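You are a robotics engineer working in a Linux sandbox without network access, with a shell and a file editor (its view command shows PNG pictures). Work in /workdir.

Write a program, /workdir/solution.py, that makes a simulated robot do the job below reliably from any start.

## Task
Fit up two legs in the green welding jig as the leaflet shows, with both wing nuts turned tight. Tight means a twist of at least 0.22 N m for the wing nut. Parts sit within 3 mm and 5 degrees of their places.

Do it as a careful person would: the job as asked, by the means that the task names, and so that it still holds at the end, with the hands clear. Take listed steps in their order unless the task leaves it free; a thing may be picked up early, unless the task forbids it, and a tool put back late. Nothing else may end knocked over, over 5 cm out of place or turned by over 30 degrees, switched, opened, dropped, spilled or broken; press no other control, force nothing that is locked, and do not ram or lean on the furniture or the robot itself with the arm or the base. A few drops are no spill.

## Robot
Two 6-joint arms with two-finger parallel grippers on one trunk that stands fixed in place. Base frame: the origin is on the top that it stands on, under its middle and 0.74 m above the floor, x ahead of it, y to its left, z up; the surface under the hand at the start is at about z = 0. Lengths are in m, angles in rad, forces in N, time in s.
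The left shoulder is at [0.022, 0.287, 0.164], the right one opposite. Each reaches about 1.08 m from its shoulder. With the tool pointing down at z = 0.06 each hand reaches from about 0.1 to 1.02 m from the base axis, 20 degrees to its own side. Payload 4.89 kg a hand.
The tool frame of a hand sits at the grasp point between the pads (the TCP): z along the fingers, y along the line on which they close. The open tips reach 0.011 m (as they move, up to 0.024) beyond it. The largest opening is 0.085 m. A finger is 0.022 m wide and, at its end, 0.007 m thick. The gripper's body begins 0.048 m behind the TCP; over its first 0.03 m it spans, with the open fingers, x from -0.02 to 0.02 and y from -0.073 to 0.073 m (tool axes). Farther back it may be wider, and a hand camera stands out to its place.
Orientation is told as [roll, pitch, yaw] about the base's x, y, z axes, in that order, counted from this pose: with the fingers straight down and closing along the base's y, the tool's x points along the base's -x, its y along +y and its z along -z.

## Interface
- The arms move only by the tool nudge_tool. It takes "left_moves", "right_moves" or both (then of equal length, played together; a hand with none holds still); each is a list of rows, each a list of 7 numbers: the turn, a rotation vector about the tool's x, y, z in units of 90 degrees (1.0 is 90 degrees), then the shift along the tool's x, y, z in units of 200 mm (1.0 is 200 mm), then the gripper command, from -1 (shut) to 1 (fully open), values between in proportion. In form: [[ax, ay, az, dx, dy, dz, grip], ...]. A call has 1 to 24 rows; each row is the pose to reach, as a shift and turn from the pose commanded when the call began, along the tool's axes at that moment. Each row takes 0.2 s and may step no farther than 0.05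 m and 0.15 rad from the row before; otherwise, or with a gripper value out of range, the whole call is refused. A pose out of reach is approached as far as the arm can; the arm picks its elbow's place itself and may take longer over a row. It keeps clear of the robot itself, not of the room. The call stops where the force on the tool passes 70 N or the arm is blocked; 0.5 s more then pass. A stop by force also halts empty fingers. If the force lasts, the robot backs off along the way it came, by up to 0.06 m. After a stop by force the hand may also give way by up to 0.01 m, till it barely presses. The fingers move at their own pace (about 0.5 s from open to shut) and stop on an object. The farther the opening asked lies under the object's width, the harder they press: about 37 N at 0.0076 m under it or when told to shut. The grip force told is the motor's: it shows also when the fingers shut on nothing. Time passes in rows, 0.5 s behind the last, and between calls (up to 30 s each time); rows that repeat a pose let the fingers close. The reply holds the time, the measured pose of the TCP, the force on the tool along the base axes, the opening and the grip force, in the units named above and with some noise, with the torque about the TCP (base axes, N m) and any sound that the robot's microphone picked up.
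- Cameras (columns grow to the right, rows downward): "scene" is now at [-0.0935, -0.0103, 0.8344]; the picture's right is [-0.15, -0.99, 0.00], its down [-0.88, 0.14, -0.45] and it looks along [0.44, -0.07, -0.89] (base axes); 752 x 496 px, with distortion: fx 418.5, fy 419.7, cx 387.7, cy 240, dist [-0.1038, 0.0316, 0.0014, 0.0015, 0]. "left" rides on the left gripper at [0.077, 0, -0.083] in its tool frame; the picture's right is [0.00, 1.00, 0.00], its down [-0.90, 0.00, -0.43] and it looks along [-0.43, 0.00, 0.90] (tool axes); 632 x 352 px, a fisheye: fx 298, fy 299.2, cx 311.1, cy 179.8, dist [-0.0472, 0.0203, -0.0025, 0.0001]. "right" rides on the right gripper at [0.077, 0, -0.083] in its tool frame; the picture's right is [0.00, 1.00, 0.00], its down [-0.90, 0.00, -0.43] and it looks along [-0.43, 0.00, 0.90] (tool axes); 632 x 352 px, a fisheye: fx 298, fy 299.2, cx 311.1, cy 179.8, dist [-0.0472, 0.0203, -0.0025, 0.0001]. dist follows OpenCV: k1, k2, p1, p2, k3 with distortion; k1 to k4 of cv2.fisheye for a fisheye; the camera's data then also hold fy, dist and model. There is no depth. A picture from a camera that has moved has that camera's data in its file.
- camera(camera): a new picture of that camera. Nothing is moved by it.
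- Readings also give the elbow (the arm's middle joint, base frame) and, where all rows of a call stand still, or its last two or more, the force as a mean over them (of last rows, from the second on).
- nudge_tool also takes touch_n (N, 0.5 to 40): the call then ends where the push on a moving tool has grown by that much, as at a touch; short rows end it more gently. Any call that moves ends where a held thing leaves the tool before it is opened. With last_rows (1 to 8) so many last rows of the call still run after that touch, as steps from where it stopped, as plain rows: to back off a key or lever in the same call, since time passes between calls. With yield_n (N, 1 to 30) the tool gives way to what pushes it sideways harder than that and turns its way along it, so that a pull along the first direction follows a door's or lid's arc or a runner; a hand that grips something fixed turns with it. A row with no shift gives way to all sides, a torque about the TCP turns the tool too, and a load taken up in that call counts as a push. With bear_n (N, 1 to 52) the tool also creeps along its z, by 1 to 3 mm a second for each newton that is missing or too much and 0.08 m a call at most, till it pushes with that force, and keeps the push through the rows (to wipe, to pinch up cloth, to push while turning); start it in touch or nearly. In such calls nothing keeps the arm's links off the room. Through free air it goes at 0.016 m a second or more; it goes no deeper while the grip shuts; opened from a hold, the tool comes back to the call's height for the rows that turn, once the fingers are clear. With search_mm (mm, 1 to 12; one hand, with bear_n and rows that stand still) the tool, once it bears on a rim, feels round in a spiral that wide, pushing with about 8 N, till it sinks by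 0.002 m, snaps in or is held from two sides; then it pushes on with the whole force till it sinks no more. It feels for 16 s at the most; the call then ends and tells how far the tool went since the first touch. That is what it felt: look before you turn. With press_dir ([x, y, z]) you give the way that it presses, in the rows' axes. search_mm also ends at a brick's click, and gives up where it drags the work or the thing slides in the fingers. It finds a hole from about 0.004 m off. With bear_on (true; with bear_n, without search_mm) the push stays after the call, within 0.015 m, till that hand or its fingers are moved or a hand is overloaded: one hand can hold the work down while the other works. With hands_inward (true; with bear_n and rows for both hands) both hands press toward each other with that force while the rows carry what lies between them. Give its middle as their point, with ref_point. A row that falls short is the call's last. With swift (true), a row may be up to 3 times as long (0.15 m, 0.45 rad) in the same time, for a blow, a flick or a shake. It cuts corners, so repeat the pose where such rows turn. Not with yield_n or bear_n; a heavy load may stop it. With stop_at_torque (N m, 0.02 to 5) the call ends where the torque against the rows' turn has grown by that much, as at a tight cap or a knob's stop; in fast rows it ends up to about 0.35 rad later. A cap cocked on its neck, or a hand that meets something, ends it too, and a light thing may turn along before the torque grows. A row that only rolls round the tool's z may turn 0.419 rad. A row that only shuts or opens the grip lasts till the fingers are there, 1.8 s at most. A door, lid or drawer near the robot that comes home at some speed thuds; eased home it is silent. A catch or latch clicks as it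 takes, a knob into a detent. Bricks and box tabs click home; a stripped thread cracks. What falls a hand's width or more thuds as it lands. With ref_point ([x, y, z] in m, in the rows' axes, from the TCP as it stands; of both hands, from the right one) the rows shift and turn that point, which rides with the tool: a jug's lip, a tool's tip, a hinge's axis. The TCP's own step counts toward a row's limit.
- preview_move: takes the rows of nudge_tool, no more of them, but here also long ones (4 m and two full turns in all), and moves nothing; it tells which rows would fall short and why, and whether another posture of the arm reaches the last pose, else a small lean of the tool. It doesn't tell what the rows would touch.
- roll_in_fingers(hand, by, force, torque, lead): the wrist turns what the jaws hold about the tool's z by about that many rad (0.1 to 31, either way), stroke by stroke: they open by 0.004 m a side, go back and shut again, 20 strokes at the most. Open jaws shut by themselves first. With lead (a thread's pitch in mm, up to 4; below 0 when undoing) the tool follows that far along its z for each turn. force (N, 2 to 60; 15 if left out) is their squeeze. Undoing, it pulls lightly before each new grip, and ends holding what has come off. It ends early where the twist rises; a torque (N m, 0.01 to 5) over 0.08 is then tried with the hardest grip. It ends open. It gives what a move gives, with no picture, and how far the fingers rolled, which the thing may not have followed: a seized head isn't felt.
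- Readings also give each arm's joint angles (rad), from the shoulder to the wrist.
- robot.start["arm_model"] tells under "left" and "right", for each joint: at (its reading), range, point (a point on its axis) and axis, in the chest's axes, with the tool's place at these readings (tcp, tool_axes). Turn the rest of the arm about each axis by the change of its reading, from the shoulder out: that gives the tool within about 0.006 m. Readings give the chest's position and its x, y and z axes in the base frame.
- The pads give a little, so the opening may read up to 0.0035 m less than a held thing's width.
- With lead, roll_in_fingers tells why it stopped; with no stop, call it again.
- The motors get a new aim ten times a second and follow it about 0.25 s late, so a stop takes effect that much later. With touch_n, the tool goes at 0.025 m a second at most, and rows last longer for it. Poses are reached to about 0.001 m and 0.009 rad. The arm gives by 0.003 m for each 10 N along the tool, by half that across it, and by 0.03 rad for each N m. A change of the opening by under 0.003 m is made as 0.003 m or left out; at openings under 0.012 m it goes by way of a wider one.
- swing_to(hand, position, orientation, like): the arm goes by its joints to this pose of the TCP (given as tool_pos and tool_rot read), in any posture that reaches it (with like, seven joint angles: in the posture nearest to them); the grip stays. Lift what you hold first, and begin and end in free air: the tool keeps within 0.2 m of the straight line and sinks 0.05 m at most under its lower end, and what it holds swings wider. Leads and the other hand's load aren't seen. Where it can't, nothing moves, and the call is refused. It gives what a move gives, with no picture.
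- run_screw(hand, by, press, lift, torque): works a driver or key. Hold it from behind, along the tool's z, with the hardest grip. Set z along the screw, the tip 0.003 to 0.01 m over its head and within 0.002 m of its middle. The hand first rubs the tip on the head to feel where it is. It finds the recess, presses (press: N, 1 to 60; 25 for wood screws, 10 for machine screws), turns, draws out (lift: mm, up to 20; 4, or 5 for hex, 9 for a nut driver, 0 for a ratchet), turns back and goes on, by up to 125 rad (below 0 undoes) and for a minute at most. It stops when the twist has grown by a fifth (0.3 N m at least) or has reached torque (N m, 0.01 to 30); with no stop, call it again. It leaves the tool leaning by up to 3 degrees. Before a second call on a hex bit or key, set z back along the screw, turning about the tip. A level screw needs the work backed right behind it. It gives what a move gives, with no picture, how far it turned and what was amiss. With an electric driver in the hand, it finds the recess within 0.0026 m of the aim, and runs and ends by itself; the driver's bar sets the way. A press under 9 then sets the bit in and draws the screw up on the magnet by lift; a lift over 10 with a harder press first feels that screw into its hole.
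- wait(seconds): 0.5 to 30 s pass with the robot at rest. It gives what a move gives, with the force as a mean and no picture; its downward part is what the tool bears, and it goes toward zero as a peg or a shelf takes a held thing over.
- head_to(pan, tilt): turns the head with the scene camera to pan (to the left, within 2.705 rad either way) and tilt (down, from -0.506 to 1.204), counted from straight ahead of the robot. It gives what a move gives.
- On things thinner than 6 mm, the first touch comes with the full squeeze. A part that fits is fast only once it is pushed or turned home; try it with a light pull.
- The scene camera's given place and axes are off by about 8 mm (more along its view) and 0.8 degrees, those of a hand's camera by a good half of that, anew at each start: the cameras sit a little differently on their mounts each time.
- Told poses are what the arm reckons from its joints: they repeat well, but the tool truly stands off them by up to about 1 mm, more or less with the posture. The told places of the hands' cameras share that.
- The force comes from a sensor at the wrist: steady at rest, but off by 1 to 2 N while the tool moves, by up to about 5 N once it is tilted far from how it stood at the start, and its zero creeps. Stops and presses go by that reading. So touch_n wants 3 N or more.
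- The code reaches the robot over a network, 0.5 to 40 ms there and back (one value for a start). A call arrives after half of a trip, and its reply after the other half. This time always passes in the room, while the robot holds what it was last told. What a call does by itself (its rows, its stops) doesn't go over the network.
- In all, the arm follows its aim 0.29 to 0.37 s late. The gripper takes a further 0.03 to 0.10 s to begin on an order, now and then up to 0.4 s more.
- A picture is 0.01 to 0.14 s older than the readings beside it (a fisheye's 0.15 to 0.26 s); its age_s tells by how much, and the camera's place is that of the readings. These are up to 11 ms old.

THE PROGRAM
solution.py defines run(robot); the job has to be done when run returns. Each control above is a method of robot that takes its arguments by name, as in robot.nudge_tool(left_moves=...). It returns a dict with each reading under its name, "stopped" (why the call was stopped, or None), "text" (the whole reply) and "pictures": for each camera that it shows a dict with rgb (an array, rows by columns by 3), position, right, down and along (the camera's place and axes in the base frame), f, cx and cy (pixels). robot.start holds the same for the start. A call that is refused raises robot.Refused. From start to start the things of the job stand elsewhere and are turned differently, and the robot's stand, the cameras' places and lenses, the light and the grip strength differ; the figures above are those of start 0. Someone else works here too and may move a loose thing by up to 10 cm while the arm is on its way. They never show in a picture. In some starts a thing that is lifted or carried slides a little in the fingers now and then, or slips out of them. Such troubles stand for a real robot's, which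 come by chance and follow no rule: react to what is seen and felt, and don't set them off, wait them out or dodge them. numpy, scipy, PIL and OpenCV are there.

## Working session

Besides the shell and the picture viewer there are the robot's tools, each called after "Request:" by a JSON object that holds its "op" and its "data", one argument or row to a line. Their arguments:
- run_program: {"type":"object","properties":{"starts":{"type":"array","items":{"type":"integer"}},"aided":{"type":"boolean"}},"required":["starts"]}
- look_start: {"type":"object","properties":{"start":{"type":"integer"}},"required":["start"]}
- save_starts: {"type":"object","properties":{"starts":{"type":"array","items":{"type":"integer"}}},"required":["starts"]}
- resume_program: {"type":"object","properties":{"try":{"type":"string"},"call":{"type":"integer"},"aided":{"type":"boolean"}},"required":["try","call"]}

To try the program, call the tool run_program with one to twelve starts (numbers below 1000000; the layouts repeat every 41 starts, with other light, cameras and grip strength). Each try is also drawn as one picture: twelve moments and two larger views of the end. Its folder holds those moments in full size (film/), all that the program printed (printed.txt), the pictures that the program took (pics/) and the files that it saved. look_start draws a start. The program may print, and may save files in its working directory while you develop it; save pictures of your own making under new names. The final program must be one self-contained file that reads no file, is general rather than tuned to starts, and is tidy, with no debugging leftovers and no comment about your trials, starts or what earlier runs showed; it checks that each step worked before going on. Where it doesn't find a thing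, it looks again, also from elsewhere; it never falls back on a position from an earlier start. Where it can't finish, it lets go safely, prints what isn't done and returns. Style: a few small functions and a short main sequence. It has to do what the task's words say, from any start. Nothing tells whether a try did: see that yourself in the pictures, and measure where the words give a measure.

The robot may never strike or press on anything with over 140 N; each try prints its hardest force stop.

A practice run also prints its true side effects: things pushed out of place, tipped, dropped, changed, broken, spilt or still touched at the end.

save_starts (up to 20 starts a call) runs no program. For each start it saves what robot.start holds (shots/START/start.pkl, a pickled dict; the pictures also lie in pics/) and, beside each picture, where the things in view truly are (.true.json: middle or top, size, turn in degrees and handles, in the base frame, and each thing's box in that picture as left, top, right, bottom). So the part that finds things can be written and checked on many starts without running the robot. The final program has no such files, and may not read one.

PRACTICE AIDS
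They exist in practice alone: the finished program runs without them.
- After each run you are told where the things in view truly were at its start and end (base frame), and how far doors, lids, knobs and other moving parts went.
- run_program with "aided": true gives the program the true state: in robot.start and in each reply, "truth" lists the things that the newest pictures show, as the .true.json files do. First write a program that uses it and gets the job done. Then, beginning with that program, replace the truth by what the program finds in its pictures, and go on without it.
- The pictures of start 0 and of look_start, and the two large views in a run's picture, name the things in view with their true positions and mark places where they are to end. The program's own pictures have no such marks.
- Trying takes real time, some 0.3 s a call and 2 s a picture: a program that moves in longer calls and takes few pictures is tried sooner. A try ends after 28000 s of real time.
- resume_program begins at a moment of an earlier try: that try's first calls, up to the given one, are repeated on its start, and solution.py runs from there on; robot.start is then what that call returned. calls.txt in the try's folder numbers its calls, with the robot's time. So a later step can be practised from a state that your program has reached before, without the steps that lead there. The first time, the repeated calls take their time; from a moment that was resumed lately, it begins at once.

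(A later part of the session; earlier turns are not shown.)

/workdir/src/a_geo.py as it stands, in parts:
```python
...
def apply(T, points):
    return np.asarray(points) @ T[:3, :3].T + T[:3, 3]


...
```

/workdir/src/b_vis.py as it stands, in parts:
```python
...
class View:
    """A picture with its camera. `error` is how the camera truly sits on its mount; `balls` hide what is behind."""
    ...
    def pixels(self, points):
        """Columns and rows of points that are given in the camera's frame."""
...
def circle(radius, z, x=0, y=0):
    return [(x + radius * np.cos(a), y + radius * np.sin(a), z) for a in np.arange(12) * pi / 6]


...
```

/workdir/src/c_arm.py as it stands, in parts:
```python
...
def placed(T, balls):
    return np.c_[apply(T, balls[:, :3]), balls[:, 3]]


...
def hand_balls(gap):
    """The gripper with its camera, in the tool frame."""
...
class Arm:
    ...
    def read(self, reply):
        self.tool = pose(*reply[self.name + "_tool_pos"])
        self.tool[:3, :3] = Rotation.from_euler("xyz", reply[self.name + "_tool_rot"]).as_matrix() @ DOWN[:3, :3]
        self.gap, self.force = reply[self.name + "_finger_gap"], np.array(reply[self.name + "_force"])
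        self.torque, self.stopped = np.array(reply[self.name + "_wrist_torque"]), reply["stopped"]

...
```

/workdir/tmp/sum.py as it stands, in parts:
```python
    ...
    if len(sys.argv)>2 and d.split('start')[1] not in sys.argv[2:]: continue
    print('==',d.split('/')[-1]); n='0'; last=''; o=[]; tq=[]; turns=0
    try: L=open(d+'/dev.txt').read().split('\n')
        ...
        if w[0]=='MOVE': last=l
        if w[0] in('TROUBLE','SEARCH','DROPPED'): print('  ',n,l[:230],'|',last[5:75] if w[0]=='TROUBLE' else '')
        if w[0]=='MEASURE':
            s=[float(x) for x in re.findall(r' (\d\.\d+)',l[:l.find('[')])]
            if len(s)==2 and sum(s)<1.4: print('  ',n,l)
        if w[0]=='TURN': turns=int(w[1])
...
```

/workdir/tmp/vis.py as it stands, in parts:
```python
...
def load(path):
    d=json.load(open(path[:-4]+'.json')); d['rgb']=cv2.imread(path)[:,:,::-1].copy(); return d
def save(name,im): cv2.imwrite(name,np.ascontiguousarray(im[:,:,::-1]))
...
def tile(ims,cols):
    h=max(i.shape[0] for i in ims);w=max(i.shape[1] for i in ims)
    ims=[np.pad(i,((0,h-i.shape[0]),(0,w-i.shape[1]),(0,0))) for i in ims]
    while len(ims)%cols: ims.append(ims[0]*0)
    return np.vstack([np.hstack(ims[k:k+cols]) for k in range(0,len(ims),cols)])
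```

Request:
{"op": "run_program", "data": {
  "starts": [8,10,11,0],
  "aided": true
}}

```text
start 8: the program ran to its end; ended at 3073 s after 1587 calls; force stops 0; side effects: none; picture: runs/019_start8/film.png
truly, at the start (base frame, m): fixing plate middle [0.392, 0.359, 0.02], turned -73.0 degrees; short bar middle [0.288, 0.385, 0.008], turned -106.0 degrees; short bar middle [0.369, 0.205, 0.008], turned -80.0 degrees; long bar middle [0.493, -0.202, 0.065], turned -98.0 degrees; clamp bridge middle [0.171, -0.251, 0.01], turned -71.0 degrees; fixing plate middle [0.419, 0.273, 0.02], turned -73.0 degrees; short bar middle [0.235, 0.245, 0.008], turned -81.0 degrees; short bar middle [0.17, 0.145, 0.008], turned -119.0 degrees; long bar middle [0.485, -0.261, 0.065], turned -98.0 degrees; clamp bridge middle [0.47, -0.032, 0.01], turned -139.0 degrees; wing nut middle [0.367, -0.284, 0.009], turned 67.0 degrees; wing nut middle [0.491, -0.38, 0.009], turned 158.0 degrees; leaflet middle [0.657, 0.077, 0.133], turned -88.0 degrees; plate stand middle [0.406, 0.316, 0.012], turned -73.0 degrees; post block middle [0.489, -0.231, 0.014], turned -98.0 degrees
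truly, at the end (base frame, m): fixing plate middle [0.344, 0.077, 0.026], turned -90.0 degrees; short bar middle [0.331, -0.04, 0.032], turned 90.0 degrees; short bar middle [0.38, 0.09, 0.032], turned 0.0 degrees; long bar middle [0.493, -0.202, 0.065], turned -98.0 degrees; clamp bridge middle [0.343, -0.076, 0.038], turned -45.0 degrees; fixing plate middle [0.344, -0.077, 0.026], turned 0.0 degrees; short bar middle [0.38, -0.09, 0.032], turned 0.0 degrees; short bar middle [0.331, 0.04, 0.032], turned 90.0 degrees; long bar middle [0.485, -0.261, 0.065], turned -98.0 degrees; clamp bridge middle [0.344, 0.077, 0.038], turned -135.0 degrees; wing nut middle [0.343, 0.077, 0.064], turned -109.0 degrees; wing nut middle [0.491, -0.38, 0.009], turned 158.0 degrees; plate stand middle [0.406, 0.316, 0.012], turned -73.0 degrees; post block middle [0.489, -0.231, 0.014], turned -98.0 degrees
wing nut: stopped in row 23 (right hand): the held thing left the tool; the commanded pose is now the measured one
wing nut: the nut did not get tight
wing nut: it was not found again
wing nut: it was not found again
wing nut: it was not found again
wing nut: it was not found again
wing nut: it was not found again
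wing nut: it was not found again
wing nut: it was not found again
wing nut: it was not found again
wing nut: it was not found again
wing nut: it was not found again
wing nut: it was not found again
wing nut: it was not found again
wing nut: it was not found again
wing nut: it was not found again
wing nut: it was not found again
wing nut: it was not found again
wing nut: it was not found again
wing nut: it was not found again
wing nut: it was not found again
wing nut: it was not found again
Not fitted: wing nut, wing nut, long bar, long bar
fitted 8 t 3072.7 calls 1587

start 10: the program ran to its end; ended at 995 s after 610 calls; force stops 0; side effects: none; picture: runs/019_start10/film.png
truly, at the start (base frame, m): fixing plate middle [0.471, 0.275, 0.02], turned -73.0 degrees; short bar middle [0.143, 0.312, 0.008], turned -65.0 degrees; short bar middle [0.339, 0.28, 0.008], turned -98.0 degrees; long bar middle [0.382, -0.338, 0.065], turned -102.0 degrees; clamp bridge middle [0.275, -0.321, 0.01], turned 69.0 degrees; fixing plate middle [0.497, 0.189, 0.02], turned -73.0 degrees; short bar middle [0.193, 0.088, 0.008], turned -106.0 degrees; short bar middle [0.372, 0.149, 0.008], turned -108.0 degrees; long bar middle [0.37, -0.397, 0.065], turned -102.0 degrees; clamp bridge middle [0.185, -0.34, 0.01], turned 99.0 degrees; wing nut middle [0.346, -0.267, 0.009], turned -152.0 degrees; wing nut middle [0.461, -0.392, 0.009], turned -168.0 degrees; leaflet middle [0.642, -0.088, 0.133], turned -95.0 degrees; post block middle [0.376, -0.367, 0.014], turned -102.0 degrees; plate stand middle [0.484, 0.232, 0.012], turned -73.0 degrees
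truly, at the end (base frame, m): fixing plate middle [0.342, 0.027, 0.026], turned -91.0 degrees; short bar middle [0.38, -0.14, 0.032], turned 180.0 degrees; short bar middle [0.33, -0.01, 0.032], turned 90.0 degrees; long bar middle [0.382, -0.338, 0.065], turned -102.0 degrees; clamp bridge middle [0.342, 0.028, 0.038], turned 45.0 degrees; fixing plate middle [0.342, -0.127, 0.026], turned -90.0 degrees; short bar middle [0.38, 0.04, 0.032], turned -1.0 degrees; short bar middle [0.33, -0.091, 0.032], turned 90.0 degrees; long bar middle [0.37, -0.397, 0.065], turned -102.0 degrees; clamp bridge middle [0.431, -0.597, 0.011], turned -140.0 degrees; wing nut middle [0.346, -0.267, 0.009], turned -152.0 degrees; wing nut middle [0.461, -0.392, 0.009], turned -168.0 degrees; post block middle [0.376, -0.367, 0.014], turned -102.0 degrees; plate stand middle [0.484, 0.232, 0.012], turned -73.0 degrees
short bar: it slipped from the fingers
clamp bridge: it slipped from the fingers
clamp bridge: the fingers did not close on it
clamp bridge: the fingers did not close on it
clamp bridge: the fingers did not close on it
clamp bridge: the fingers did not close on it
clamp bridge: the fingers did not close on it
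clamp bridge: the fingers did not close on it
clamp bridge: the fingers did not close on it
clamp bridge: the fingers did not close on it
clamp bridge: the fingers did not close on it
clamp bridge: the fingers did not close on it
clamp bridge: the fingers did not close on it
Not fitted: clamp bridge, wing nut, wing nut, long bar, long bar
fitted 7 t 995.4 calls 610

start 11: the program ran to its end; ended at 3301 s after 1693 calls; force stops 0; side effects: none; picture: runs/019_start11/film.png
truly, at the start (base frame, m): fixing plate middle [0.366, 0.365, 0.02], turned -74.0 degrees; short bar middle [0.17, 0.364, 0.008], turned -63.0 degrees; short bar middle [0.273, 0.366, 0.008], turned -116.0 degrees; long bar middle [0.42, -0.195, 0.065], turned -124.0 degrees; clamp bridge middle [0.16, -0.108, 0.01], turned -173.0 degrees; fixing plate middle [0.391, 0.279, 0.02], turned -74.0 degrees; short bar middle [0.275, 0.312, 0.008], turned -90.0 degrees; short bar middle [0.163, 0.202, 0.008], turned -89.0 degrees; long bar middle [0.386, -0.244, 0.065], turned -124.0 degrees; clamp bridge middle [0.455, 0.012, 0.01], turned 3.0 degrees; wing nut middle [0.58, -0.292, 0.009], turned 17.0 degrees; wing nut middle [0.281, -0.294, 0.009], turned 115.0 degrees; leaflet middle [0.636, 0.015, 0.133], turned -89.0 degrees; post block middle [0.403, -0.219, 0.014], turned -124.0 degrees; plate stand middle [0.379, 0.322, 0.012], turned -74.0 degrees
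truly, at the end (base frame, m): fixing plate middle [0.344, 0.127, 0.026], turned -90.0 degrees; short bar middle [0.38, -0.039, 0.032], turned 180.0 degrees; short bar middle [0.331, 0.09, 0.032], turned -90.0 degrees; long bar middle [0.42, -0.195, 0.065], turned -124.0 degrees; clamp bridge middle [0.343, 0.128, 0.038], turned 45.0 degrees; fixing plate middle [0.344, -0.027, 0.026], turned 0.0 degrees; short bar middle [0.38, 0.14, 0.032], turned 180.0 degrees; short bar middle [0.331, 0.01, 0.032], turned 90.0 degrees; long bar middle [0.386, -0.244, 0.065], turned -124.0 degrees; clamp bridge middle [0.344, -0.027, 0.038], turned 135.0 degrees; wing nut middle [0.343, 0.127, 0.06], turned 97.0 degrees; wing nut middle [0.281, -0.294, 0.009], turned 115.0 degrees; plate stand middle [0.379, 0.322, 0.012], turned -74.0 degrees; post block middle [0.403, -0.219, 0.014], turned -124.0 degrees
short bar: it slipped from the fingers
short bar: the fingers did not close on it
wing nut: it is not where it was
wing nut: it was not found again
wing nut: it was not found again
wing nut: it was not found again
wing nut: it was not found again
wing nut: it was not found again
wing nut: it was not found again
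wing nut: it was not found again
wing nut: it was not found again
wing nut: it was not found again
wing nut: it was not found again
wing nut: it was not found again
wing nut: it was not found again
wing nut: it was not found again
wing nut: it was not found again
wing nut: it was not found again
wing nut: it was not found again
wing nut: it was not found again
wing nut: it was not found again
wing nut: it was not found again
wing nut: it was not found again
wing nut: it was not found again
wing nut: it was not found again
Not fitted: wing nut, wing nut, long bar, long bar
fitted 8 t 3301.4 calls 1693

start 0: the program ran to its end; ended at 3199 s after 1643 calls; force stops 0; side effects: none; picture: runs/019_start0/film.png
truly, at the start (base frame, m): fixing plate middle [0.36, 0.259, 0.02], turned -79.0 degrees; short bar middle [0.2, 0.333, 0.008], turned -90.0 degrees; short bar middle [0.177, 0.247, 0.008], turned -101.0 degrees; long bar middle [0.406, -0.319, 0.065], turned -93.0 degrees; clamp bridge middle [0.327, -0.48, 0.01], turned -82.0 degrees; fixing plate middle [0.376, 0.17, 0.02], turned -79.0 degrees; short bar middle [0.165, 0.107, 0.008], turned -90.0 degrees; short bar middle [0.192, 0.17, 0.008], turned -99.0 degrees; long bar middle [0.403, -0.379, 0.065], turned -93.0 degrees; clamp bridge middle [0.249, -0.355, 0.01], turned -88.0 degrees; wing nut middle [0.389, -0.219, 0.008], turned 11.0 degrees; wing nut middle [0.482, -0.387, 0.009], turned 44.0 degrees; leaflet middle [0.59, 0.072, 0.133], turned -103.0 degrees; plate stand middle [0.368, 0.215, 0.012], turned -79.0 degrees; post block middle [0.404, -0.349, 0.014], turned -93.0 degrees
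truly, at the end (base frame, m): fixing plate middle [0.343, 0.026, 0.026], turned -90.0 degrees; short bar middle [0.38, -0.139, 0.032], turned 0.0 degrees; short bar middle [0.331, -0.09, 0.032], turned -90.0 degrees; long bar middle [0.406, -0.319, 0.065], turned -93.0 degrees; clamp bridge middle [0.344, 0.026, 0.038], turned -135.0 degrees; fixing plate middle [0.343, -0.128, 0.026], turned -90.0 degrees; short bar middle [0.381, 0.039, 0.032], turned 0.0 degrees; short bar middle [0.33, -0.01, 0.032], turned 90.0 degrees; long bar middle [0.403, -0.379, 0.065], turned -93.0 degrees; clamp bridge middle [0.344, -0.127, 0.038], turned -45.0 degrees; wing nut middle [0.389, -0.219, 0.008], turned 11.0 degrees; wing nut middle [0.343, 0.027, 0.06], turned 97.0 degrees; post block middle [0.404, -0.349, 0.014], turned -93.0 degrees; plate stand middle [0.368, 0.215, 0.012], turned -79.0 degrees
wing nut: it is not where it was
wing nut: it was not found again
wing nut: it was not found again
wing nut: it was not found again
wing nut: it was not found again
wing nut: it was not found again
wing nut: it was not found again
wing nut: it was not found again
wing nut: it was not found again
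wing nut: it was not found again
wing nut: it was not found again
wing nut: it was not found again
wing nut: it was not found again
wing nut: it was not found again
wing nut: it was not found again
wing nut: it was not found again
wing nut: it was not found again
wing nut: it was not found again
wing nut: it was not found again
wing nut: it was not found again
wing nut: it was not found again
wing nut: it was not found again
wing nut: it was not found again
Not fitted: wing nut, wing nut, long bar, long bar
fitted 8 t 3199.4 calls 1643
```

```bash
cd /workdir; python3 tmp/sum.py 19
```

```text
== 019_start0
   #414 MEASURE wing nut 0.52 0.53 [ -0.6  -0.3   0.3   2.   -2.1 637.3]
   #414 TROUBLE wing nut it is not where it was | wing nut right 0 0.14 [ 0.34 -0.54  0.  ] None [-0.  0. -1.]
   #429 SEARCH [0.3429 0.0267 0.0621] [([0.389, -0.219, 0.008], 11.0, 90, [-0.004, 0.021]), ([0.343, 0.027, 0.06], 97.0, 0, [0.048, 0.072])] | 
   #468 TROUBLE wing nut it was not found again | wing nut right 0 0.14 [ 0.34 -0.54  0.  ] None [-0.  0. -1.]
   #483 SEARCH [0.3429 0.0267 0.0621] [([0.389, -0.219, 0.008], 11.0, 90, [-0.004, 0.021]), ([0.343, 0.027, 0.06], 97.0, 0, [0.048, 0.072])] | 
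   #523 TROUBLE wing nut it was not found again | wing nut right 0 0.14 [ 0.34 -0.54  0.  ] None [-0.  0. -1.]
   #538 SEARCH [0.3429 0.0267 0.0621] [([0.389, -0.219, 0.008], 11.0, 90, [-0.004, 0.021]), ([0.343, 0.027, 0.06], 97.0, 0, [0.048, 0.072])] | 
   #578 TROUBLE wing nut it was not found again | wing nut right 0 0.14 [ 0.34 -0.54  0.  ] None [-0.  0. -1.]
   #593 SEARCH [0.3429 0.0267 0.0621] [([0.389, -0.219, 0.008], 11.0, 90, [-0.004, 0.021]), ([0.343, 0.027, 0.06], 97.0, 0, [0.048, 0.072])] | 
   #633 TROUBLE wing nut it was not found again | wing nut right 0 0.14 [ 0.34 -0.54  0.  ] None [-0.  0. -1.]
   #650 SEARCH [0.3429 0.0267 0.0621] [([0.389, -0.219, 0.008], 11.0, 90, [-0.004, 0.021]), ([0.343, 0.027, 0.06], 97.0, 0, [0.048, 0.072])] | 
   #690 TROUBLE wing nut it was not found again | wing nut right 0 0.14 [ 0.34 -0.54  0.  ] None [-0.  0. -1.]
   #705 SEARCH [0.3429 0.0267 0.0621] [([0.389, -0.219, 0.008], 11.0, 90, [-0.004, 0.021]), ([0.343, 0.027, 0.06], 97.0, 0, [0.048, 0.072])] | 
   #745 TROUBLE wing nut it was not found again | wing nut right 0 0.14 [ 0.34 -0.54  0.  ] None [-0.  0. -1.]
   #760 SEARCH [0.3429 0.0267 0.0621] [([0.389, -0.219, 0.008], 11.0, 90, [-0.004, 0.021]), ([0.343, 0.027, 0.06], 97.0, 0, [0.048, 0.072])] | 
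   #800 TROUBLE wing nut it was not found again | wing nut right 0 0.14 [ 0.34 -0.54  0.  ] None [-0.  0. -1.]
   #815 SEARCH [0.3429 0.0267 0.0621] [([0.389, -0.219, 0.008], 11.0, 90, [-0.004, 0.021]), ([0.343, 0.027, 0.06], 97.0, 0, [0.048, 0.072])] | 
   #855 TROUBLE wing nut it was not found again | wing nut right 0 0.14 [ 0.34 -0.54  0.  ] None [-0.  0. -1.]
   #872 SEARCH [0.3429 0.0267 0.0621] [([0.389, -0.219, 0.008], 11.0, 90, [-0.004, 0.021]), ([0.343, 0.027, 0.06], 97.0, 0, [0.048, 0.072])] | 
   #912 TROUBLE wing nut it was not found again | wing nut right 0 0.14 [ 0.34 -0.54  0.  ] None [-0.  0. -1.]
   #929 SEARCH [0.3429 0.0267 0.0621] [([0.389, -0.219, 0.008], 11.0, 90, [-0.004, 0.021]), ([0.343, 0.027, 0.06], 97.0, 0, [0.048, 0.072])] | 
   #969 TROUBLE wing nut it was not found again | wing nut right 0 0.14 [ 0.34 -0.54  0.  ] None [-0.  0. -1.]
   #986 SEARCH [0.3429 0.0267 0.0621] [([0.389, -0.219, 0.008], 11.0, 90, [-0.004, 0.021]), ([0.343, 0.027, 0.06], 97.0, 0, [0.048, 0.072])] | 
   #1026 TROUBLE wing nut it was not found again | wing nut right 0 0.14 [ 0.34 -0.54  0.  ] None [-0.  0. -1.]
   #1041 SEARCH [0.3429 0.0267 0.0621] [([0.389, -0.219, 0.008], 11.0, 90, [-0.004, 0.021]), ([0.343, 0.027, 0.06], 97.0, 0, [0.048, 0.072])] | 
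   #1081 TROUBLE wing nut it was not found again | wing nut right 0 0.14 [ 0.34 -0.54  0.  ] None [-0.  0. -1.]
   #1098 SEARCH [0.3429 0.0267 0.0621] [([0.389, -0.219, 0.008], 11.0, 90, [-0.004, 0.021]), ([0.343, 0.027, 0.06], 97.0, 0, [0.048, 0.072])] | 
   #1138 TROUBLE wing nut it was not found again | wing nut right 0 0.14 [ 0.34 -0.54  0.  ] None [-0.  0. -1.]
   #1155 SEARCH [0.3429 0.0267 0.0621] [([0.389, -0.219, 0.008], 11.0, 90, [-0.004, 0.021]), ([0.343, 0.027, 0.06], 97.0, 0, [0.048, 0.072])] | 
   #1195 TROUBLE wing nut it was not found again | wing nut right 0 0.14 [ 0.34 -0.54  0.  ] None [-0.  0. -1.]
   #1212 SEARCH [0.3429 0.0267 0.0621] [([0.389, -0.219, 0.008], 11.0, 90, [-0.004, 0.021]), ([0.343, 0.027, 0.06], 97.0, 0, [0.048, 0.072])] | 
   #1252 TROUBLE wing nut it was not found again | wing nut right 0 0.14 [ 0.34 -0.54  0.  ] None [-0.  0. -1.]
   #1269 SEARCH [0.3429 0.0267 0.0621] [([0.389, -0.219, 0.008], 11.0, 90, [-0.004, 0.021]), ([0.343, 0.027, 0.06], 97.0, 0, [0.048, 0.072])] | 
   #1309 TROUBLE wing nut it was not found again | wing nut right 0 0.14 [ 0.34 -0.54  0.  ] None [-0.  0. -1.]
   #1324 SEARCH [0.3429 0.0267 0.0621] [([0.389, -0.219, 0.008], 11.0, 90, [-0.004, 0.021]), ([0.343, 0.027, 0.06], 97.0, 0, [0.048, 0.072])] | 
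   #1364 TROUBLE wing nut it was not found again | wing nut right 0 0.14 [ 0.34 -0.54  0.  ] None [-0.  0. -1.]
   #1379 SEARCH [0.3429 0.0267 0.0621] [([0.389, -0.219, 0.008], 11.0, 90, [-0.004, 0.021]), ([0.343, 0.027, 0.06], 97.0, 0, [0.048, 0.072])] | 
   #1419 TROUBLE wing nut it was not found again | wing nut right 0 0.14 [ 0.34 -0.54  0.  ] None [-0.  0. -1.]
   #1434 SEARCH [0.3429 0.0267 0.0621] [([0.389, -0.219, 0.008], 11.0, 90, [-0.004, 0.021]), ([0.343, 0.027, 0.06], 97.0, 0, [0.048, 0.072])] | 
   #1475 TROUBLE wing nut it was not found again | wing nut right 0 0.14 [ 0.34 -0.54  0.  ] None [-0.  0. -1.]
   #1490 SEARCH [0.3429 0.0267 0.0621] [([0.389, -0.219, 0.008], 11.0, 90, [-0.004, 0.021]), ([0.343, 0.027, 0.06], 97.0, 0, [0.048, 0.072])] | 
   #1530 TROUBLE wing nut it was not found again | wing nut right 0 0.14 [ 0.34 -0.54  0.  ] None [-0.  0. -1.]
   #1545 SEARCH [0.3429 0.0267 0.0621] [([0.389, -0.219, 0.008], 11.0, 90, [-0.004, 0.021]), ([0.343, 0.027, 0.06], 97.0, 0, [0.048, 0.072])] | 
   #1585 TROUBLE wing nut it was not found again | wing nut right 0 0.14 [ 0.34 -0.54  0.  ] None [-0.  0. -1.]
   #1600 SEARCH [0.3429 0.0267 0.0621] [([0.389, -0.219, 0.008], 11.0, 90, [-0.004, 0.021]), ([0.343, 0.027, 0.06], 97.0, 0, [0.048, 0.072])] | 
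   #1640 TROUBLE wing nut it was not found again | wing nut right 0 0.14 [ 0.34 -0.54  0.  ] None [-0.  0. -1.]
   off 1.0 1.0 1.2 0.6 0.2 0.5 0.9 0.5
== 019_start8
   #295 TROUBLE wing nut stopped in row 23 (right hand): the held thing left the tool; the commanded pose is now the measured one | wing nut right 1 1.22 [ 0.3567 -0.2786  0.0084] [ 0.36 -0.34  0.  ] [-
   #312 SEARCH [ 0.3638 -0.3477  0.1068] [([0.325, -0.173, 0.012], -3.0, 0, [0.0, 0.024]), ([0.491, -0.38, 0.009], 158.0, 90, [0.0, 0.017])] | 
   #457 TROUBLE wing nut the nut did not get tight | wing nut right 0 0.17 [ 0.34 -0.26  0.  ] None [ 0. -0. -1.]
   #474 SEARCH [0.3451 0.0778 0.0697] [([0.343, 0.077, 0.064], -109.0, 0, [0.053, 0.076]), ([0.491, -0.38, 0.009], 158.0, 90, [0.0, 0.017])] | 
   #514 TROUBLE wing nut it was not found again | wing nut right 0 0.17 [ 0.34 -0.26  0.  ] None [ 0. -0. -1.]
   #531 SEARCH [0.3451 0.0778 0.0697] [([0.343, 0.077, 0.064], -109.0, 0, [0.053, 0.076]), ([0.491, -0.38, 0.009], 158.0, 90, [0.0, 0.017])] | 
   #571 TROUBLE wing nut it was not found again | wing nut right 0 0.17 [ 0.34 -0.26  0.  ] None [ 0. -0. -1.]
   #588 SEARCH [0.3451 0.0778 0.0697] [([0.343, 0.077, 0.064], -109.0, 0, [0.053, 0.076]), ([0.491, -0.38, 0.009], 158.0, 90, [0.0, 0.017])] | 
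   #628 TROUBLE wing nut it was not found again | wing nut right 0 0.17 [ 0.34 -0.26  0.  ] None [ 0. -0. -1.]
   #643 SEARCH [0.3451 0.0778 0.0697] [([0.343, 0.077, 0.064], -109.0, 0, [0.053, 0.076]), ([0.491, -0.38, 0.009], 158.0, 90, [0.0, 0.017])] | 
   #683 TROUBLE wing nut it was not found again | wing nut right 0 0.17 [ 0.34 -0.26  0.  ] None [ 0. -0. -1.]
   #698 SEARCH [0.3451 0.0778 0.0697] [([0.343, 0.077, 0.064], -109.0, 0, [0.053, 0.076]), ([0.491, -0.38, 0.009], 158.0, 90, [0.0, 0.017])] | 
   #738 TROUBLE wing nut it was not found again | wing nut right 0 0.17 [ 0.34 -0.26  0.  ] None [ 0. -0. -1.]
   #755 SEARCH [0.3451 0.0778 0.0697] [([0.343, 0.077, 0.064], -109.0, 0, [0.053, 0.076]), ([0.491, -0.38, 0.009], 158.0, 90, [0.0, 0.017])] | 
   #795 TROUBLE wing nut it was not found again | wing nut right 0 0.17 [ 0.34 -0.26  0.  ] None [ 0. -0. -1.]
   #810 SEARCH [0.3451 0.0778 0.0697] [([0.343, 0.077, 0.064], -109.0, 0, [0.053, 0.076]), ([0.491, -0.38, 0.009], 158.0, 90, [0.0, 0.017])] | 
   #850 TROUBLE wing nut it was not found again | wing nut right 0 0.17 [ 0.34 -0.26  0.  ] None [ 0. -0. -1.]
   #867 SEARCH [0.3451 0.0778 0.0697] [([0.343, 0.077, 0.064], -109.0, 0, [0.053, 0.076]), ([0.491, -0.38, 0.009], 158.0, 90, [0.0, 0.017])] | 
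   #908 TROUBLE wing nut it was not found again | wing nut right 0 0.17 [ 0.34 -0.26  0.  ] None [ 0. -0. -1.]
   #925 SEARCH [0.3451 0.0778 0.0697] [([0.343, 0.077, 0.064], -109.0, 0, [0.053, 0.076]), ([0.491, -0.38, 0.009], 158.0, 90, [0.0, 0.017])] | 
   #965 TROUBLE wing nut it was not found again | wing nut right 0 0.17 [ 0.34 -0.26  0.  ] None [ 0. -0. -1.]
   #982 SEARCH [0.3451 0.0778 0.0697] [([0.343, 0.077, 0.064], -109.0, 0, [0.053, 0.076]), ([0.491, -0.38, 0.009], 158.0, 90, [0.0, 0.017])] | 
   #1022 TROUBLE wing nut it was not found again | wing nut right 0 0.17 [ 0.34 -0.26  0.  ] None [ 0. -0. -1.]
   #1037 SEARCH [0.3451 0.0778 0.0697] [([0.343, 0.077, 0.064], -109.0, 0, [0.053, 0.076]), ([0.491, -0.38, 0.009], 158.0, 90, [0.0, 0.017])] | 
   #1077 TROUBLE wing nut it was not found again | wing nut right 0 0.17 [ 0.34 -0.26  0.  ] None [ 0. -0. -1.]
   #1094 SEARCH [0.3451 0.0778 0.0697] [([0.343, 0.077, 0.064], -109.0, 0, [0.053, 0.076]), ([0.491, -0.38, 0.009], 158.0, 90, [0.0, 0.017])] | 
   #1134 TROUBLE wing nut it was not found again | wing nut right 0 0.17 [ 0.34 -0.26  0.  ] None [ 0. -0. -1.]
   #1151 SEARCH [0.3451 0.0778 0.0697] [([0.343, 0.077, 0.064], -109.0, 0, [0.053, 0.076]), ([0.491, -0.38, 0.009], 158.0, 90, [0.0, 0.017])] | 
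   #1191 TROUBLE wing nut it was not found again | wing nut right 0 0.17 [ 0.34 -0.26  0.  ] None [ 0. -0. -1.]
   #1208 SEARCH [0.3451 0.0778 0.0697] [([0.343, 0.077, 0.064], -109.0, 0, [0.053, 0.076]), ([0.491, -0.38, 0.009], 158.0, 90, [0.0, 0.017])] | 
   #1248 TROUBLE wing nut it was not found again | wing nut right 0 0.17 [ 0.34 -0.26  0.  ] None [ 0. -0. -1.]
   #1265 SEARCH [0.3451 0.0778 0.0697] [([0.343, 0.077, 0.064], -109.0, 0, [0.053, 0.076]), ([0.491, -0.38, 0.009], 158.0, 90, [0.0, 0.017])] | 
   #1305 TROUBLE wing nut it was not found again | wing nut right 0 0.17 [ 0.34 -0.26  0.  ] None [ 0. -0. -1.]
   #1320 SEARCH [0.3451 0.0778 0.0697] [([0.343, 0.077, 0.064], -109.0, 0, [0.053, 0.076]), ([0.491, -0.38, 0.009], 158.0, 90, [0.0, 0.017])] | 
   #1360 TROUBLE wing nut it was not found again | wing nut right 0 0.17 [ 0.34 -0.26  0.  ] None [ 0. -0. -1.]
   #1377 SEARCH [0.3451 0.0778 0.0697] [([0.343, 0.077, 0.064], -109.0, 0, [0.053, 0.076]), ([0.491, -0.38, 0.009], 158.0, 90, [0.0, 0.017])] | 
   #1417 TROUBLE wing nut it was not found again | wing nut right 0 0.17 [ 0.34 -0.26  0.  ] None [ 0. -0. -1.]
   #1432 SEARCH [0.3451 0.0778 0.0697] [([0.343, 0.077, 0.064], -109.0, 0, [0.053, 0.076]), ([0.491, -0.38, 0.009], 158.0, 90, [0.0, 0.017])] | 
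   #1472 TROUBLE wing nut it was not found again | wing nut right 0 0.17 [ 0.34 -0.26  0.  ] None [ 0. -0. -1.]
   #1489 SEARCH [0.3451 0.0778 0.0697] [([0.343, 0.077, 0.064], -109.0, 0, [0.053, 0.076]), ([0.491, -0.38, 0.009], 158.0, 90, [0.0, 0.017])] | 
   #1529 TROUBLE wing nut it was not found again | wing nut right 0 0.17 [ 0.34 -0.26  0.  ] None [ 0. -0. -1.]
   #1544 SEARCH [0.3451 0.0778 0.0697] [([0.343, 0.077, 0.064], -109.0, 0, [0.053, 0.076]), ([0.491, -0.38, 0.009], 158.0, 90, [0.0, 0.017])] | 
   #1584 TROUBLE wing nut it was not found again | wing nut right 0 0.17 [ 0.34 -0.26  0.  ] None [ 0. -0. -1.]
   off 0.7 0.8 0.4 1.2 1.3 0.7 0.5 0.5
== 019_start10
   #201 TROUBLE short bar it slipped from the fingers | short bar left 0 0.25 [0.4  0.46 0.  ] None [ 0.  0. -1.]
   #218 SEARCH [0.3994 0.4596 0.07  ] [([0.401, 0.458, 0.008], -98.0, 90, [0.0, 0.016]), ([0.33, -0.01, 0.032], 90.0, 90, [0.024, 0.04]), ([0.379, 0.04, 0.032], -1.0, 90, [0.024, 0.04]), ([0.33, -0.091, 0.032], 90.0, 90, [0.024, 0.04])] | 
   #313 TROUBLE clamp bridge it slipped from the fingers | clamp bridge right 0 0.08 [ 0.32 -0.54  0.  ] None [-0. -0. -1.]
   #330 SEARCH [ 0.3181 -0.5434  0.0911] [([0.342, 0.028, 0.038], 45.0, 0, [0.028, 0.048]), ([0.372, -0.594, 0.011], -137.0, 90, [0.0, 0.022])] | 
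   #336 MEASURE clamp bridge 0.75 0.5 [ -1.2  -0.2  -0.6 -12.4   7.8  -3.9]
   #339 TROUBLE clamp bridge the fingers did not close on it | clamp bridge right 0 0.09 [ 0.3709 -0.5955  0.0015] None [-0.03  0.03 
   #356 SEARCH [ 0.3724 -0.5955  0.0216] [([0.342, 0.028, 0.038], 45.0, 0, [0.028, 0.048]), ([0.377, -0.599, 0.011], -138.0, 90, [0.0, 0.022])] | 
   #362 MEASURE clamp bridge 0.74 0.49 [-1.  -0.4 -1.1 -3.3  7.7 -2.9]
   #365 TROUBLE clamp bridge the fingers did not close on it | clamp bridge right 0 0.09 [ 0.3762 -0.6012  0.002 ] None [-0.01  0.01 
   #382 SEARCH [ 0.377  -0.6004  0.0208] [([0.342, 0.028, 0.038], 45.0, 0, [0.028, 0.048]), ([0.381, -0.605, 0.011], -138.0, 90, [0.0, 0.022])] | 
   #389 MEASURE clamp bridge 0.69 0.51 [-0.4 -0.3 -0.3 -7.9 10.7 -0.2]
   #392 TROUBLE clamp bridge the fingers did not close on it | clamp bridge right 0 0.09 [ 0.3809 -0.6067  0.0017] None [-0.  0. -1.]
   #409 SEARCH [ 0.3809 -0.6067  0.0218] [([0.342, 0.028, 0.038], 45.0, 0, [0.028, 0.048]), ([0.386, -0.61, 0.011], -138.0, 90, [0.0, 0.022])] | 
   #416 MEASURE clamp bridge 0.7 0.48 [-1.2 -0.2 -0.5 -8.3 -3.4 -1.3]
   #419 TROUBLE clamp bridge the fingers did not close on it | clamp bridge right 0 0.1 [ 0.3857 -0.612   0.0019] None [-0.    0.01 -
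   #436 SEARCH [ 0.3871 -0.6116  0.0209] [([0.342, 0.028, 0.038], 45.0, 0, [0.028, 0.048]), ([0.391, -0.616, 0.011], -138.0, 90, [0.0, 0.022])] | 
   #443 MEASURE clamp bridge 0.68 0.53 [-0.1 -0.2 -0.8 -9.   7.7  1.1]
   #446 TROUBLE clamp bridge the fingers did not close on it | clamp bridge right 0 0.1 [ 0.3912 -0.6175  0.0021] None [-0.  0. -1.]
   #463 SEARCH [ 0.3912 -0.6178  0.0211] [([0.342, 0.028, 0.038], 45.0, 0, [0.028, 0.048]), ([0.396, -0.621, 0.011], -138.0, 90, [0.0, 0.022])] | 
   #469 MEASURE clamp bridge 0.67 0.51 [-0.4 -0.3 -0.7 -8.3  5.1 -0.7]
   #472 TROUBLE clamp bridge the fingers did not close on it | clamp bridge right 0 0.1 [ 0.396  -0.6231  0.0018] None [-0.01  0.01 -
   #489 SEARCH [ 0.3964 -0.6233  0.0211] [([0.342, 0.028, 0.038], 45.0, 0, [0.028, 0.048]), ([0.401, -0.627, 0.011], -138.0, 90, [0.0, 0.022])] | 
   #496 MEASURE clamp bridge 0.74 0.52 [  1.   -0.2  -0.8  -4.  -24.8  -0.4]
   #499 TROUBLE clamp bridge the fingers did not close on it | clamp bridge right 0 0.1 [ 0.4013 -0.6288  0.0017] None [ 0. -0. -1.]
   #516 SEARCH [ 0.4007 -0.6292  0.0204] [([0.342, 0.028, 0.038], 45.0, 0, [0.028, 0.048]), ([0.406, -0.633, 0.011], -138.0, 90, [0.0, 0.022])] | 
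   #522 MEASURE clamp bridge 0.73 0.51 [-0.1 -0.3 -0.5 -7.5 -4.3 -0.1]
   #525 TROUBLE clamp bridge the fingers did not close on it | clamp bridge right 0 0.11 [ 0.4059 -0.6344  0.0019] None [-0.01  0.01 
   #542 SEARCH [ 0.4062 -0.6344  0.0215] [([0.342, 0.028, 0.038], 45.0, 0, [0.028, 0.048]), ([0.417, -0.58, 0.011], -139.0, 90, [0.0, 0.022])] | 
   #548 MEASURE clamp bridge 0.75 0.51 [-1.  -0.3 -0.8 -7.9  0.4 -1. ]
   #551 TROUBLE clamp bridge the fingers did not close on it | clamp bridge right 0 0.1 [ 0.4162 -0.582   0.0013] None [-0.    0.01 -
   #568 SEARCH [ 0.4174 -0.5814  0.0204] [([0.342, 0.028, 0.038], 45.0, 0, [0.028, 0.048]), ([0.422, -0.586, 0.011], -140.0, 90, [0.0, 0.022])] | 
   #575 MEASURE clamp bridge 0.67 0.49 [ 2.8 -0.1 -0.5  5.1 -9.1 -6.5]
   #578 TROUBLE clamp bridge the fingers did not close on it | clamp bridge right 0 0.1 [ 0.421  -0.5875  0.0009] None [-0.01  0.01 -
   #595 SEARCH [ 0.4239 -0.5853  0.0201] [([0.342, 0.028, 0.038], 45.0, 0, [0.028, 0.048]), ([0.426, -0.591, 0.011], -140.0, 90, [0.0, 0.022])] | 
   #602 MEASURE clamp bridge 0.74 0.51 [  0.4  -0.2  -0.7  -7.2 -16.   -0.5]
   #605 TROUBLE clamp bridge the fingers did not close on it | clamp bridge right 0 0.1 [ 0.4261 -0.5931  0.002 ] None [-0.  0. -1.]
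   off 1.6 1.4 1.2 2.2 0.4 1.3 2.6
== 019_start11
   #170 TROUBLE short bar it slipped from the fingers | short bar left 0 0.11 [0.36 0.54 0.  ] None [ 0.  0. -1.]
   #187 SEARCH [0.3601 0.5389 0.0502] [([0.17, 0.364, 0.008], -63.0, 90, [0.0, 0.016]), ([0.331, 0.09, 0.032], -90.0, 90, [0.024, 0.04]), ([0.36, 0.539, 0.008], 0.0, 90, [0.0, 0.016]), ([0.163, 0.202, 0.008], -89.0, 90, [0.0, 0.016])] | 
   #219 TROUBLE short bar the fingers did not close on it | short bar left 0 0.42 [ 0.1643  0.2034 -0.    ] [0.36 0.54 0.  ] [-0.2
   #236 SEARCH [0.1637 0.2025 0.0155] [([0.17, 0.364, 0.008], -63.0, 90, [0.0, 0.016]), ([0.331, 0.09, 0.032], -90.0, 90, [0.024, 0.04]), ([0.38, 0.14, 0.032], 180.0, 90, [0.024, 0.04]), ([0.08, 0.222, 0.008], -92.0, 90, [0.0, 0.016])] | 
   #466 MEASURE wing nut 0.5 0.47 [  0.    0.5   0.5  17.2  -7.3 133.7]
   #466 TROUBLE wing nut it is not where it was | wing nut right 0 0.23 [ 0.46 -0.44  0.  ] None [-0.  0. -1.]
   #481 SEARCH [0.3442 0.1279 0.0624] [([0.343, 0.127, 0.06], 97.0, 0, [0.048, 0.072]), ([0.281, -0.294, 0.009], 115.0, 90, [0.0, 0.017])] | 
   #520 TROUBLE wing nut it was not found again | wing nut right 0 0.23 [ 0.46 -0.44  0.  ] None [-0.  0. -1.]
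   #537 SEARCH [0.3442 0.1279 0.0624] [([0.343, 0.127, 0.06], 97.0, 0, [0.048, 0.072]), ([0.281, -0.294, 0.009], 115.0, 90, [0.0, 0.017])] | 
   #577 TROUBLE wing nut it was not found again | wing nut right 0 0.23 [ 0.46 -0.44  0.  ] None [-0.  0. -1.]
   #592 SEARCH [0.3442 0.1279 0.0624] [([0.343, 0.127, 0.06], 97.0, 0, [0.048, 0.072]), ([0.281, -0.294, 0.009], 115.0, 90, [0.0, 0.017])] | 
   #632 TROUBLE wing nut it was not found again | wing nut right 0 0.23 [ 0.46 -0.44  0.  ] None [-0.  0. -1.]
   #647 SEARCH [0.3442 0.1279 0.0624] [([0.343, 0.127, 0.06], 97.0, 0, [0.048, 0.072]), ([0.281, -0.294, 0.009], 115.0, 90, [0.0, 0.017])] | 
   #687 TROUBLE wing nut it was not found again | wing nut right 0 0.23 [ 0.46 -0.44  0.  ] None [-0.  0. -1.]
   #702 SEARCH [0.3442 0.1279 0.0624] [([0.343, 0.127, 0.06], 97.0, 0, [0.048, 0.072]), ([0.281, -0.294, 0.009], 115.0, 90, [0.0, 0.017])] | 
   #742 TROUBLE wing nut it was not found again | wing nut right 0 0.23 [ 0.46 -0.44  0.  ] None [-0.  0. -1.]
   #757 SEARCH [0.3442 0.1279 0.0624] [([0.343, 0.127, 0.06], 97.0, 0, [0.048, 0.072]), ([0.281, -0.294, 0.009], 115.0, 90, [0.0, 0.017])] | 
   #797 TROUBLE wing nut it was not found again | wing nut right 0 0.23 [ 0.46 -0.44  0.  ] None [-0.  0. -1.]
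   #812 SEARCH [0.3442 0.1279 0.0624] [([0.343, 0.127, 0.06], 97.0, 0, [0.048, 0.072]), ([0.281, -0.294, 0.009], 115.0, 90, [0.0, 0.017])] | 
   #852 TROUBLE wing nut it was not found again | wing nut right 0 0.23 [ 0.46 -0.44  0.  ] None [-0.  0. -1.]
   #869 SEARCH [0.3442 0.1279 0.0624] [([0.343, 0.127, 0.06], 97.0, 0, [0.048, 0.072]), ([0.281, -0.294, 0.009], 115.0, 90, [0.0, 0.017])] | 
   #907 TROUBLE wing nut it was not found again | wing nut right 0 0.23 [ 0.46 -0.44  0.  ] None [-0.  0. -1.]
   #924 SEARCH [0.3442 0.1279 0.0624] [([0.343, 0.127, 0.06], 97.0, 0, [0.048, 0.072]), ([0.281, -0.294, 0.009], 115.0, 90, [0.0, 0.017])] | 
   #965 TROUBLE wing nut it was not found again | wing nut right 0 0.23 [ 0.46 -0.44  0.  ] None [-0.  0. -1.]
   #980 SEARCH [0.3442 0.1279 0.0624] [([0.343, 0.127, 0.06], 97.0, 0, [0.048, 0.072]), ([0.281, -0.294, 0.009], 115.0, 90, [0.0, 0.017])] | 
   #1020 TROUBLE wing nut it was not found again | wing nut right 0 0.23 [ 0.46 -0.44  0.  ] None [-0.  0. -1.]
   #1035 SEARCH [0.3442 0.1279 0.0624] [([0.343, 0.127, 0.06], 97.0, 0, [0.048, 0.072]), ([0.281, -0.294, 0.009], 115.0, 90, [0.0, 0.017])] | 
   #1075 TROUBLE wing nut it was not found again | wing nut right 0 0.23 [ 0.46 -0.44  0.  ] None [-0.  0. -1.]
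   #1090 SEARCH [0.3442 0.1279 0.0624] [([0.343, 0.127, 0.06], 97.0, 0, [0.048, 0.072]), ([0.281, -0.294, 0.009], 115.0, 90, [0.0, 0.017])] | 
   #1130 TROUBLE wing nut it was not found again | wing nut right 0 0.23 [ 0.46 -0.44  0.  ] None [-0.  0. -1.]
   #1147 SEARCH [0.3442 0.1279 0.0624] [([0.343, 0.127, 0.06], 97.0, 0, [0.048, 0.072]), ([0.281, -0.294, 0.009], 115.0, 90, [0.0, 0.017])] | 
   #1188 TROUBLE wing nut it was not found again | wing nut right 0 0.23 [ 0.46 -0.44  0.  ] None [-0.  0. -1.]
   #1205 SEARCH [0.3442 0.1279 0.0624] [([0.343, 0.127, 0.06], 97.0, 0, [0.048, 0.072]), ([0.281, -0.294, 0.009], 115.0, 90, [0.0, 0.017])] | 
   #1246 TROUBLE wing nut it was not found again | wing nut right 0 0.23 [ 0.46 -0.44  0.  ] None [-0.  0. -1.]
   #1261 SEARCH [0.3442 0.1279 0.0624] [([0.343, 0.127, 0.06], 97.0, 0, [0.048, 0.072]), ([0.281, -0.294, 0.009], 115.0, 90, [0.0, 0.017])] | 
   #1301 TROUBLE wing nut it was not found again | wing nut right 0 0.23 [ 0.46 -0.44  0.  ] None [-0.  0. -1.]
   #1316 SEARCH [0.3442 0.1279 0.0624] [([0.343, 0.127, 0.06], 97.0, 0, [0.048, 0.072]), ([0.281, -0.294, 0.009], 115.0, 90, [0.0, 0.017])] | 
   #1356 TROUBLE wing nut it was not found again | wing nut right 0 0.23 [ 0.46 -0.44  0.  ] None [-0.  0. -1.]
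   #1373 SEARCH [0.3442 0.1279 0.0624] [([0.343, 0.127, 0.06], 97.0, 0, [0.048, 0.072]), ([0.281, -0.294, 0.009], 115.0, 90, [0.0, 0.017])] | 
   #1411 TROUBLE wing nut it was not found again | wing nut right 0 0.23 [ 0.46 -0.44  0.  ] None [-0.  0. -1.]
   #1426 SEARCH [0.3442 0.1279 0.0624] [([0.343, 0.127, 0.06], 97.0, 0, [0.048, 0.072]), ([0.281, -0.294, 0.009], 115.0, 90, [0.0, 0.017])] | 
   #1466 TROUBLE wing nut it was not found again | wing nut right 0 0.23 [ 0.46 -0.44  0.  ] None [-0.  0. -1.]
   #1483 SEARCH [0.3442 0.1279 0.0624] [([0.343, 0.127, 0.06], 97.0, 0, [0.048, 0.072]), ([0.281, -0.294, 0.009], 115.0, 90, [0.0, 0.017])] | 
   #1521 TROUBLE wing nut it was not found again | wing nut right 0 0.23 [ 0.46 -0.44  0.  ] None [-0.  0. -1.]
   #1538 SEARCH [0.3442 0.1279 0.0624] [([0.343, 0.127, 0.06], 97.0, 0, [0.048, 0.072]), ([0.281, -0.294, 0.009], 115.0, 90, [0.0, 0.017])] | 
   #1578 TROUBLE wing nut it was not found again | wing nut right 0 0.23 [ 0.46 -0.44  0.  ] None [-0.  0. -1.]
   #1593 SEARCH [0.3442 0.1279 0.0624] [([0.343, 0.127, 0.06], 97.0, 0, [0.048, 0.072]), ([0.281, -0.294, 0.009], 115.0, 90, [0.0, 0.017])] | 
   #1633 TROUBLE wing nut it was not found again | wing nut right 0 0.23 [ 0.46 -0.44  0.  ] None [-0.  0. -1.]
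   #1650 SEARCH [0.3442 0.1279 0.0624] [([0.343, 0.127, 0.06], 97.0, 0, [0.048, 0.072]), ([0.281, -0.294, 0.009], 115.0, 90, [0.0, 0.017])] | 
   #1690 TROUBLE wing nut it was not found again | wing nut right 0 0.23 [ 0.46 -0.44  0.  ] None [-0.  0. -1.]
   off 1.3 1.4 0.8 0.2 0.8 0.5 0.4 0.8
```

```bash
cd /workdir/tmp && sed -i "s/^    print('==',d.split/    cnt=0\n    print('==',d.split/; s/if w\[0\] in('TROUBLE','SEARCH','DROPPED'): print('  ',n,l\[:230\],'|',last\[5:75\] if w\[0\]=='TROUBLE' else '')/if w[0] in('TROUBLE','DROPPED') and (cnt:=cnt+1)<9: print('  ',n,l[8:100],'|',last[5:65] if w[0]=='TROUBLE' else '')/; s/if len(s)==2 and sum(s)<1.4/if len(s)==2 and sum(s)<1.4 and cnt<9/" sum.py && cat vis.py | head -40; cat > lg.py <<'EOF'
import sys,pickle,glob,numpy as np,cv2
src=''.join(open(f).read() for f in sorted(glob.glob('/workdir/src/*.py')))
def dbg(*a): pass
def HOOK(*a): pass
exec(compile(src,'sol','exec'))
from vis import tile,save
np.set_printoptions(precision=4,suppress=True,linewidth=170)
class Log:
    def __init__(s,run):
        s.shots,s.arms,s.searches=pickle.load(open(f'/workdir/runs/{run}/log.pkl','rb'))
    def view(s,i):
        sh=s.shots[i]; f=hand_balls(sh['gap'])
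        return View(sh['pic'],s.arms[sh['arm']][0],placed(sh['tool'],f[f[:,2]>-0.075]))
    def at(s,n): return max(i for i,sh in enumerate(s.shots) if sh['n']<=n)
def crop(v,p,half=50,k=4,marks=None):
    c=v.pixels(apply(inv(v.pose),p)); x,y=np.round(c).astype(int)
    im=cv2.copyMakeBorder(v.lens['rgb'],400,400,400,400,cv2.BORDER_CONSTANT)[y+400-half:y+400+half,x+400-half:x+400+half]
    im=cv2.resize(im,None,fx=k,fy=k,interpolation=cv2.INTER_CUBIC)
    if marks is not None:
        for q in v.pixels(apply(inv(v.pose),marks)):
            u=((q-(x-half,y-half)+.5)*k-.5); cv2.circle(im,(int(u[0]),int(u[1])),1,(255,255,0),-1)
    return im
EOF
cat > t.py <<'EOF'
from lg import *
ims=[]
for run,n,p in(('019_start0',414,(.343,.027,.06)),('019_start11',466,(.343,.127,.06))):
    L=Log(run); i=L.at(n)
    for j in(i-1,i,i+1,i+3): ims.append(crop(L.view(j),p,40,4))
L=Log('019_start10'); i=L.at(336)
for j in(i-1,i,i-2,i-4): ims.append(crop(L.view(j),(.372,-.594,.01),160,1))
save('a.png',tile(ims,4))
EOF
python3 t.py; grep -n -A70 '^#40[0-9] ' ../runs/019_start8/dev.txt | grep -v '^[0-9]*-#\|^[0-9]*:#\|FOUND' | head -30 | cut -c1-150
```

```text
import numpy as np, cv2, json, pickle
from scipy.spatial.transform import Rotation as Rot
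class Cam:
    def __init__(s,pic,fix=np.zeros(6)):
        s.pic=pic; s.rgb=pic['rgb']
        R=np.array([pic['right'],pic['down'],pic['along']]).T
        u,_,vt=np.linalg.svd(R); R=u@vt
        s.p=np.array(pic['position'])+R@fix[:3]; s.R=R@Rot.from_rotvec(fix[3:6]).as_matrix()
        s.f=np.array([pic['f'],pic['fy']]); s.c=np.array([pic['cx'],pic['cy']]); s.k=pic['dist']; s.fish=pic['model']=='fisheye'
        if len(fix)>6: s.f=s.f*(1+fix[6]); s.c=s.c+fix[7:9]
    def proj(s,P):
        q=(np.asarray(P)-s.p)@s.R; k=s.k
        if s.fish:
            r=np.hypot(q[...,0],q[...,1])+1e-12; t=np.arctan2(r,q[...,2]); t2=t*t
            d=t*(1+t2*(k[0]+t2*(k[1]+t2*(k[2]+t2*k[3]))))
            return q[...,:2]*(d/r)[...,None]*s.f+s.c
        x,y=q[...,0]/q[...,2],q[...,1]/q[...,2]; r2=x*x+y*y; g=1+r2*(k[0]+r2*(k[1]+r2*k[4]))
        return np.stack([x*g+2*k[2]*x*y+k[3]*(r2+2*x*x),y*g+k[2]*(r2+2*y*y)+2*k[3]*x*y],-1)*s.f+s.c
    def ray(s,uv):
        K=np.array([[s.f[0],0,s.c[0]],[0,s.f[1],s.c[1]],[0,0,1]]); uv=np.array(uv,float).reshape(-1,1,2)
        q=(cv2.fisheye.undistortPoints(uv,K,np.array(s.k)) if s.fish else cv2.undistortPoints(uv,K,np.array(s.k))).reshape(-1,2)
        d=np.c_[q,np.ones(len(q))]@s.R.T; return d/np.linalg.norm(d,axis=1)[:,None]
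    def ortho(s,c,z,half=(0.1,0.18),res=0.00025,yaw=0):
        a=np.arange(half[0],-half[0],-res); b=np.arange(half[1],-half[1],-res)
        A,B=np.meshgrid(a,b,indexing='ij'); co,si=np.cos(yaw),np.sin(yaw)
        uv=s.proj(np.stack([c[0]+co*A-si*B,c[1]+si*A+co*B,A*0+z],-1)).astype(np.float32)
        return cv2.remap(s.rgb,uv[...,0],uv[...,1],cv2.INTER_CUBIC)
def load(path):
    d=json.load(open(path[:-4]+'.json')); d['rgb']=cv2.imread(path)[:,:,::-1].copy(); return d
def save(name,im): cv2.imwrite(name,np.ascontiguousarray(im[:,:,::-1]))
def plane(cam,o,U,V,ur,vr,res=0.0001,gain=1.0,grid=5):
    "rectify onto the plane o+u*U+v*V (mm ranges), v up, with a grid of dots"
    u=np.arange(ur[0]/1000,ur[1]/1000,res); v=np.arange(vr[1]/1000,vr[0]/1000,-res)
    uv=cam.proj(np.array(o)+u[None,:,None]*np.array(U)+v[:,None,None]*np.array(V)).astype(np.float32)
    im=cv2.remap(cam.rgb,uv[...,0],uv[...,1],cv2.INTER_CUBIC)
    im=(255*(im/255.)**(1/gain)).astype(np.uint8)
    for a in range(int(np.ceil(ur[0]/grid))*grid,ur[1],grid):
        for b in range(int(np.ceil(vr[0]/grid))*grid,vr[1],grid):
            cv2.circle(im,(int((a-ur[0])/1000/res),int((vr[1]-b)/1000/res)),1,(0,255,255),-1)
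        if a%10==0: cv2.putText(im,str(a),(int((a-ur[0])/1000/res)-8,12),0,0.4,(255,255,0),1)
589-TURN 5 4.2 [-0.29 -0.37  0.08] [ 20.6 -15.3  -0.1] 0.0167 None
594-TURN 6 4.5 [-0.16 -0.2   0.02] [-0.5 -0.2 -0.2] 0.0167 None
599-TURN 7 4.6 [ 0.07 -0.07  0.03] [-3.1  3.1 -0.4] 0.0173 None
604-TURN 8 4.7 [ 0.11  0.06 -0.03] [-2.3  2.2  0.2] 0.0173 None
609-TURN 9 5.0 [ 0.09  0.02 -0.05] [-5.1  1.8  0.5] 0.0173 None
614-TURN 10 5.5 [ 0.13  0.06 -0.02] [-5.3  2.5 -0.2] 0.0173 None
619-TURN 11 5.5 [ 0.04 -0.12  0.02] [-5.9  2.3  1.3] 0.0173 None
624-TURN 12 5.6 [ 0.05 -0.02 -0.03] [-5.1  2.   0.8] 0.0173 None
629-TURN 13 5.8 [ 0.12  0.05 -0.01] [-5.4  3.  -0.4] 0.0173 None
634-TURN 14 5.9 [ 0.17  0.1  -0.01] [-4.8  2.5 -0.7] 0.0173 None
639-TURN 15 6.3 [ 0.05 -0.09  0.03] [-5.7  2.9 -0.5] 0.0173 None
644-TURN 16 7.0 [ 0.12 -0.04 -0.03] [-2.8  2.8 -0.3] 0.0173 None
649-TURN 17 7.0 [ 0.18 -0.08 -0.01] [-3.   2.1  0.1] 0.0173 None
654-TURN 18 7.4 [ 0.19  0.09 -0.03] [-2.1  0.4  2.1] 0.0173 None
658-TROUBLE wing nut the nut did not get tight
```

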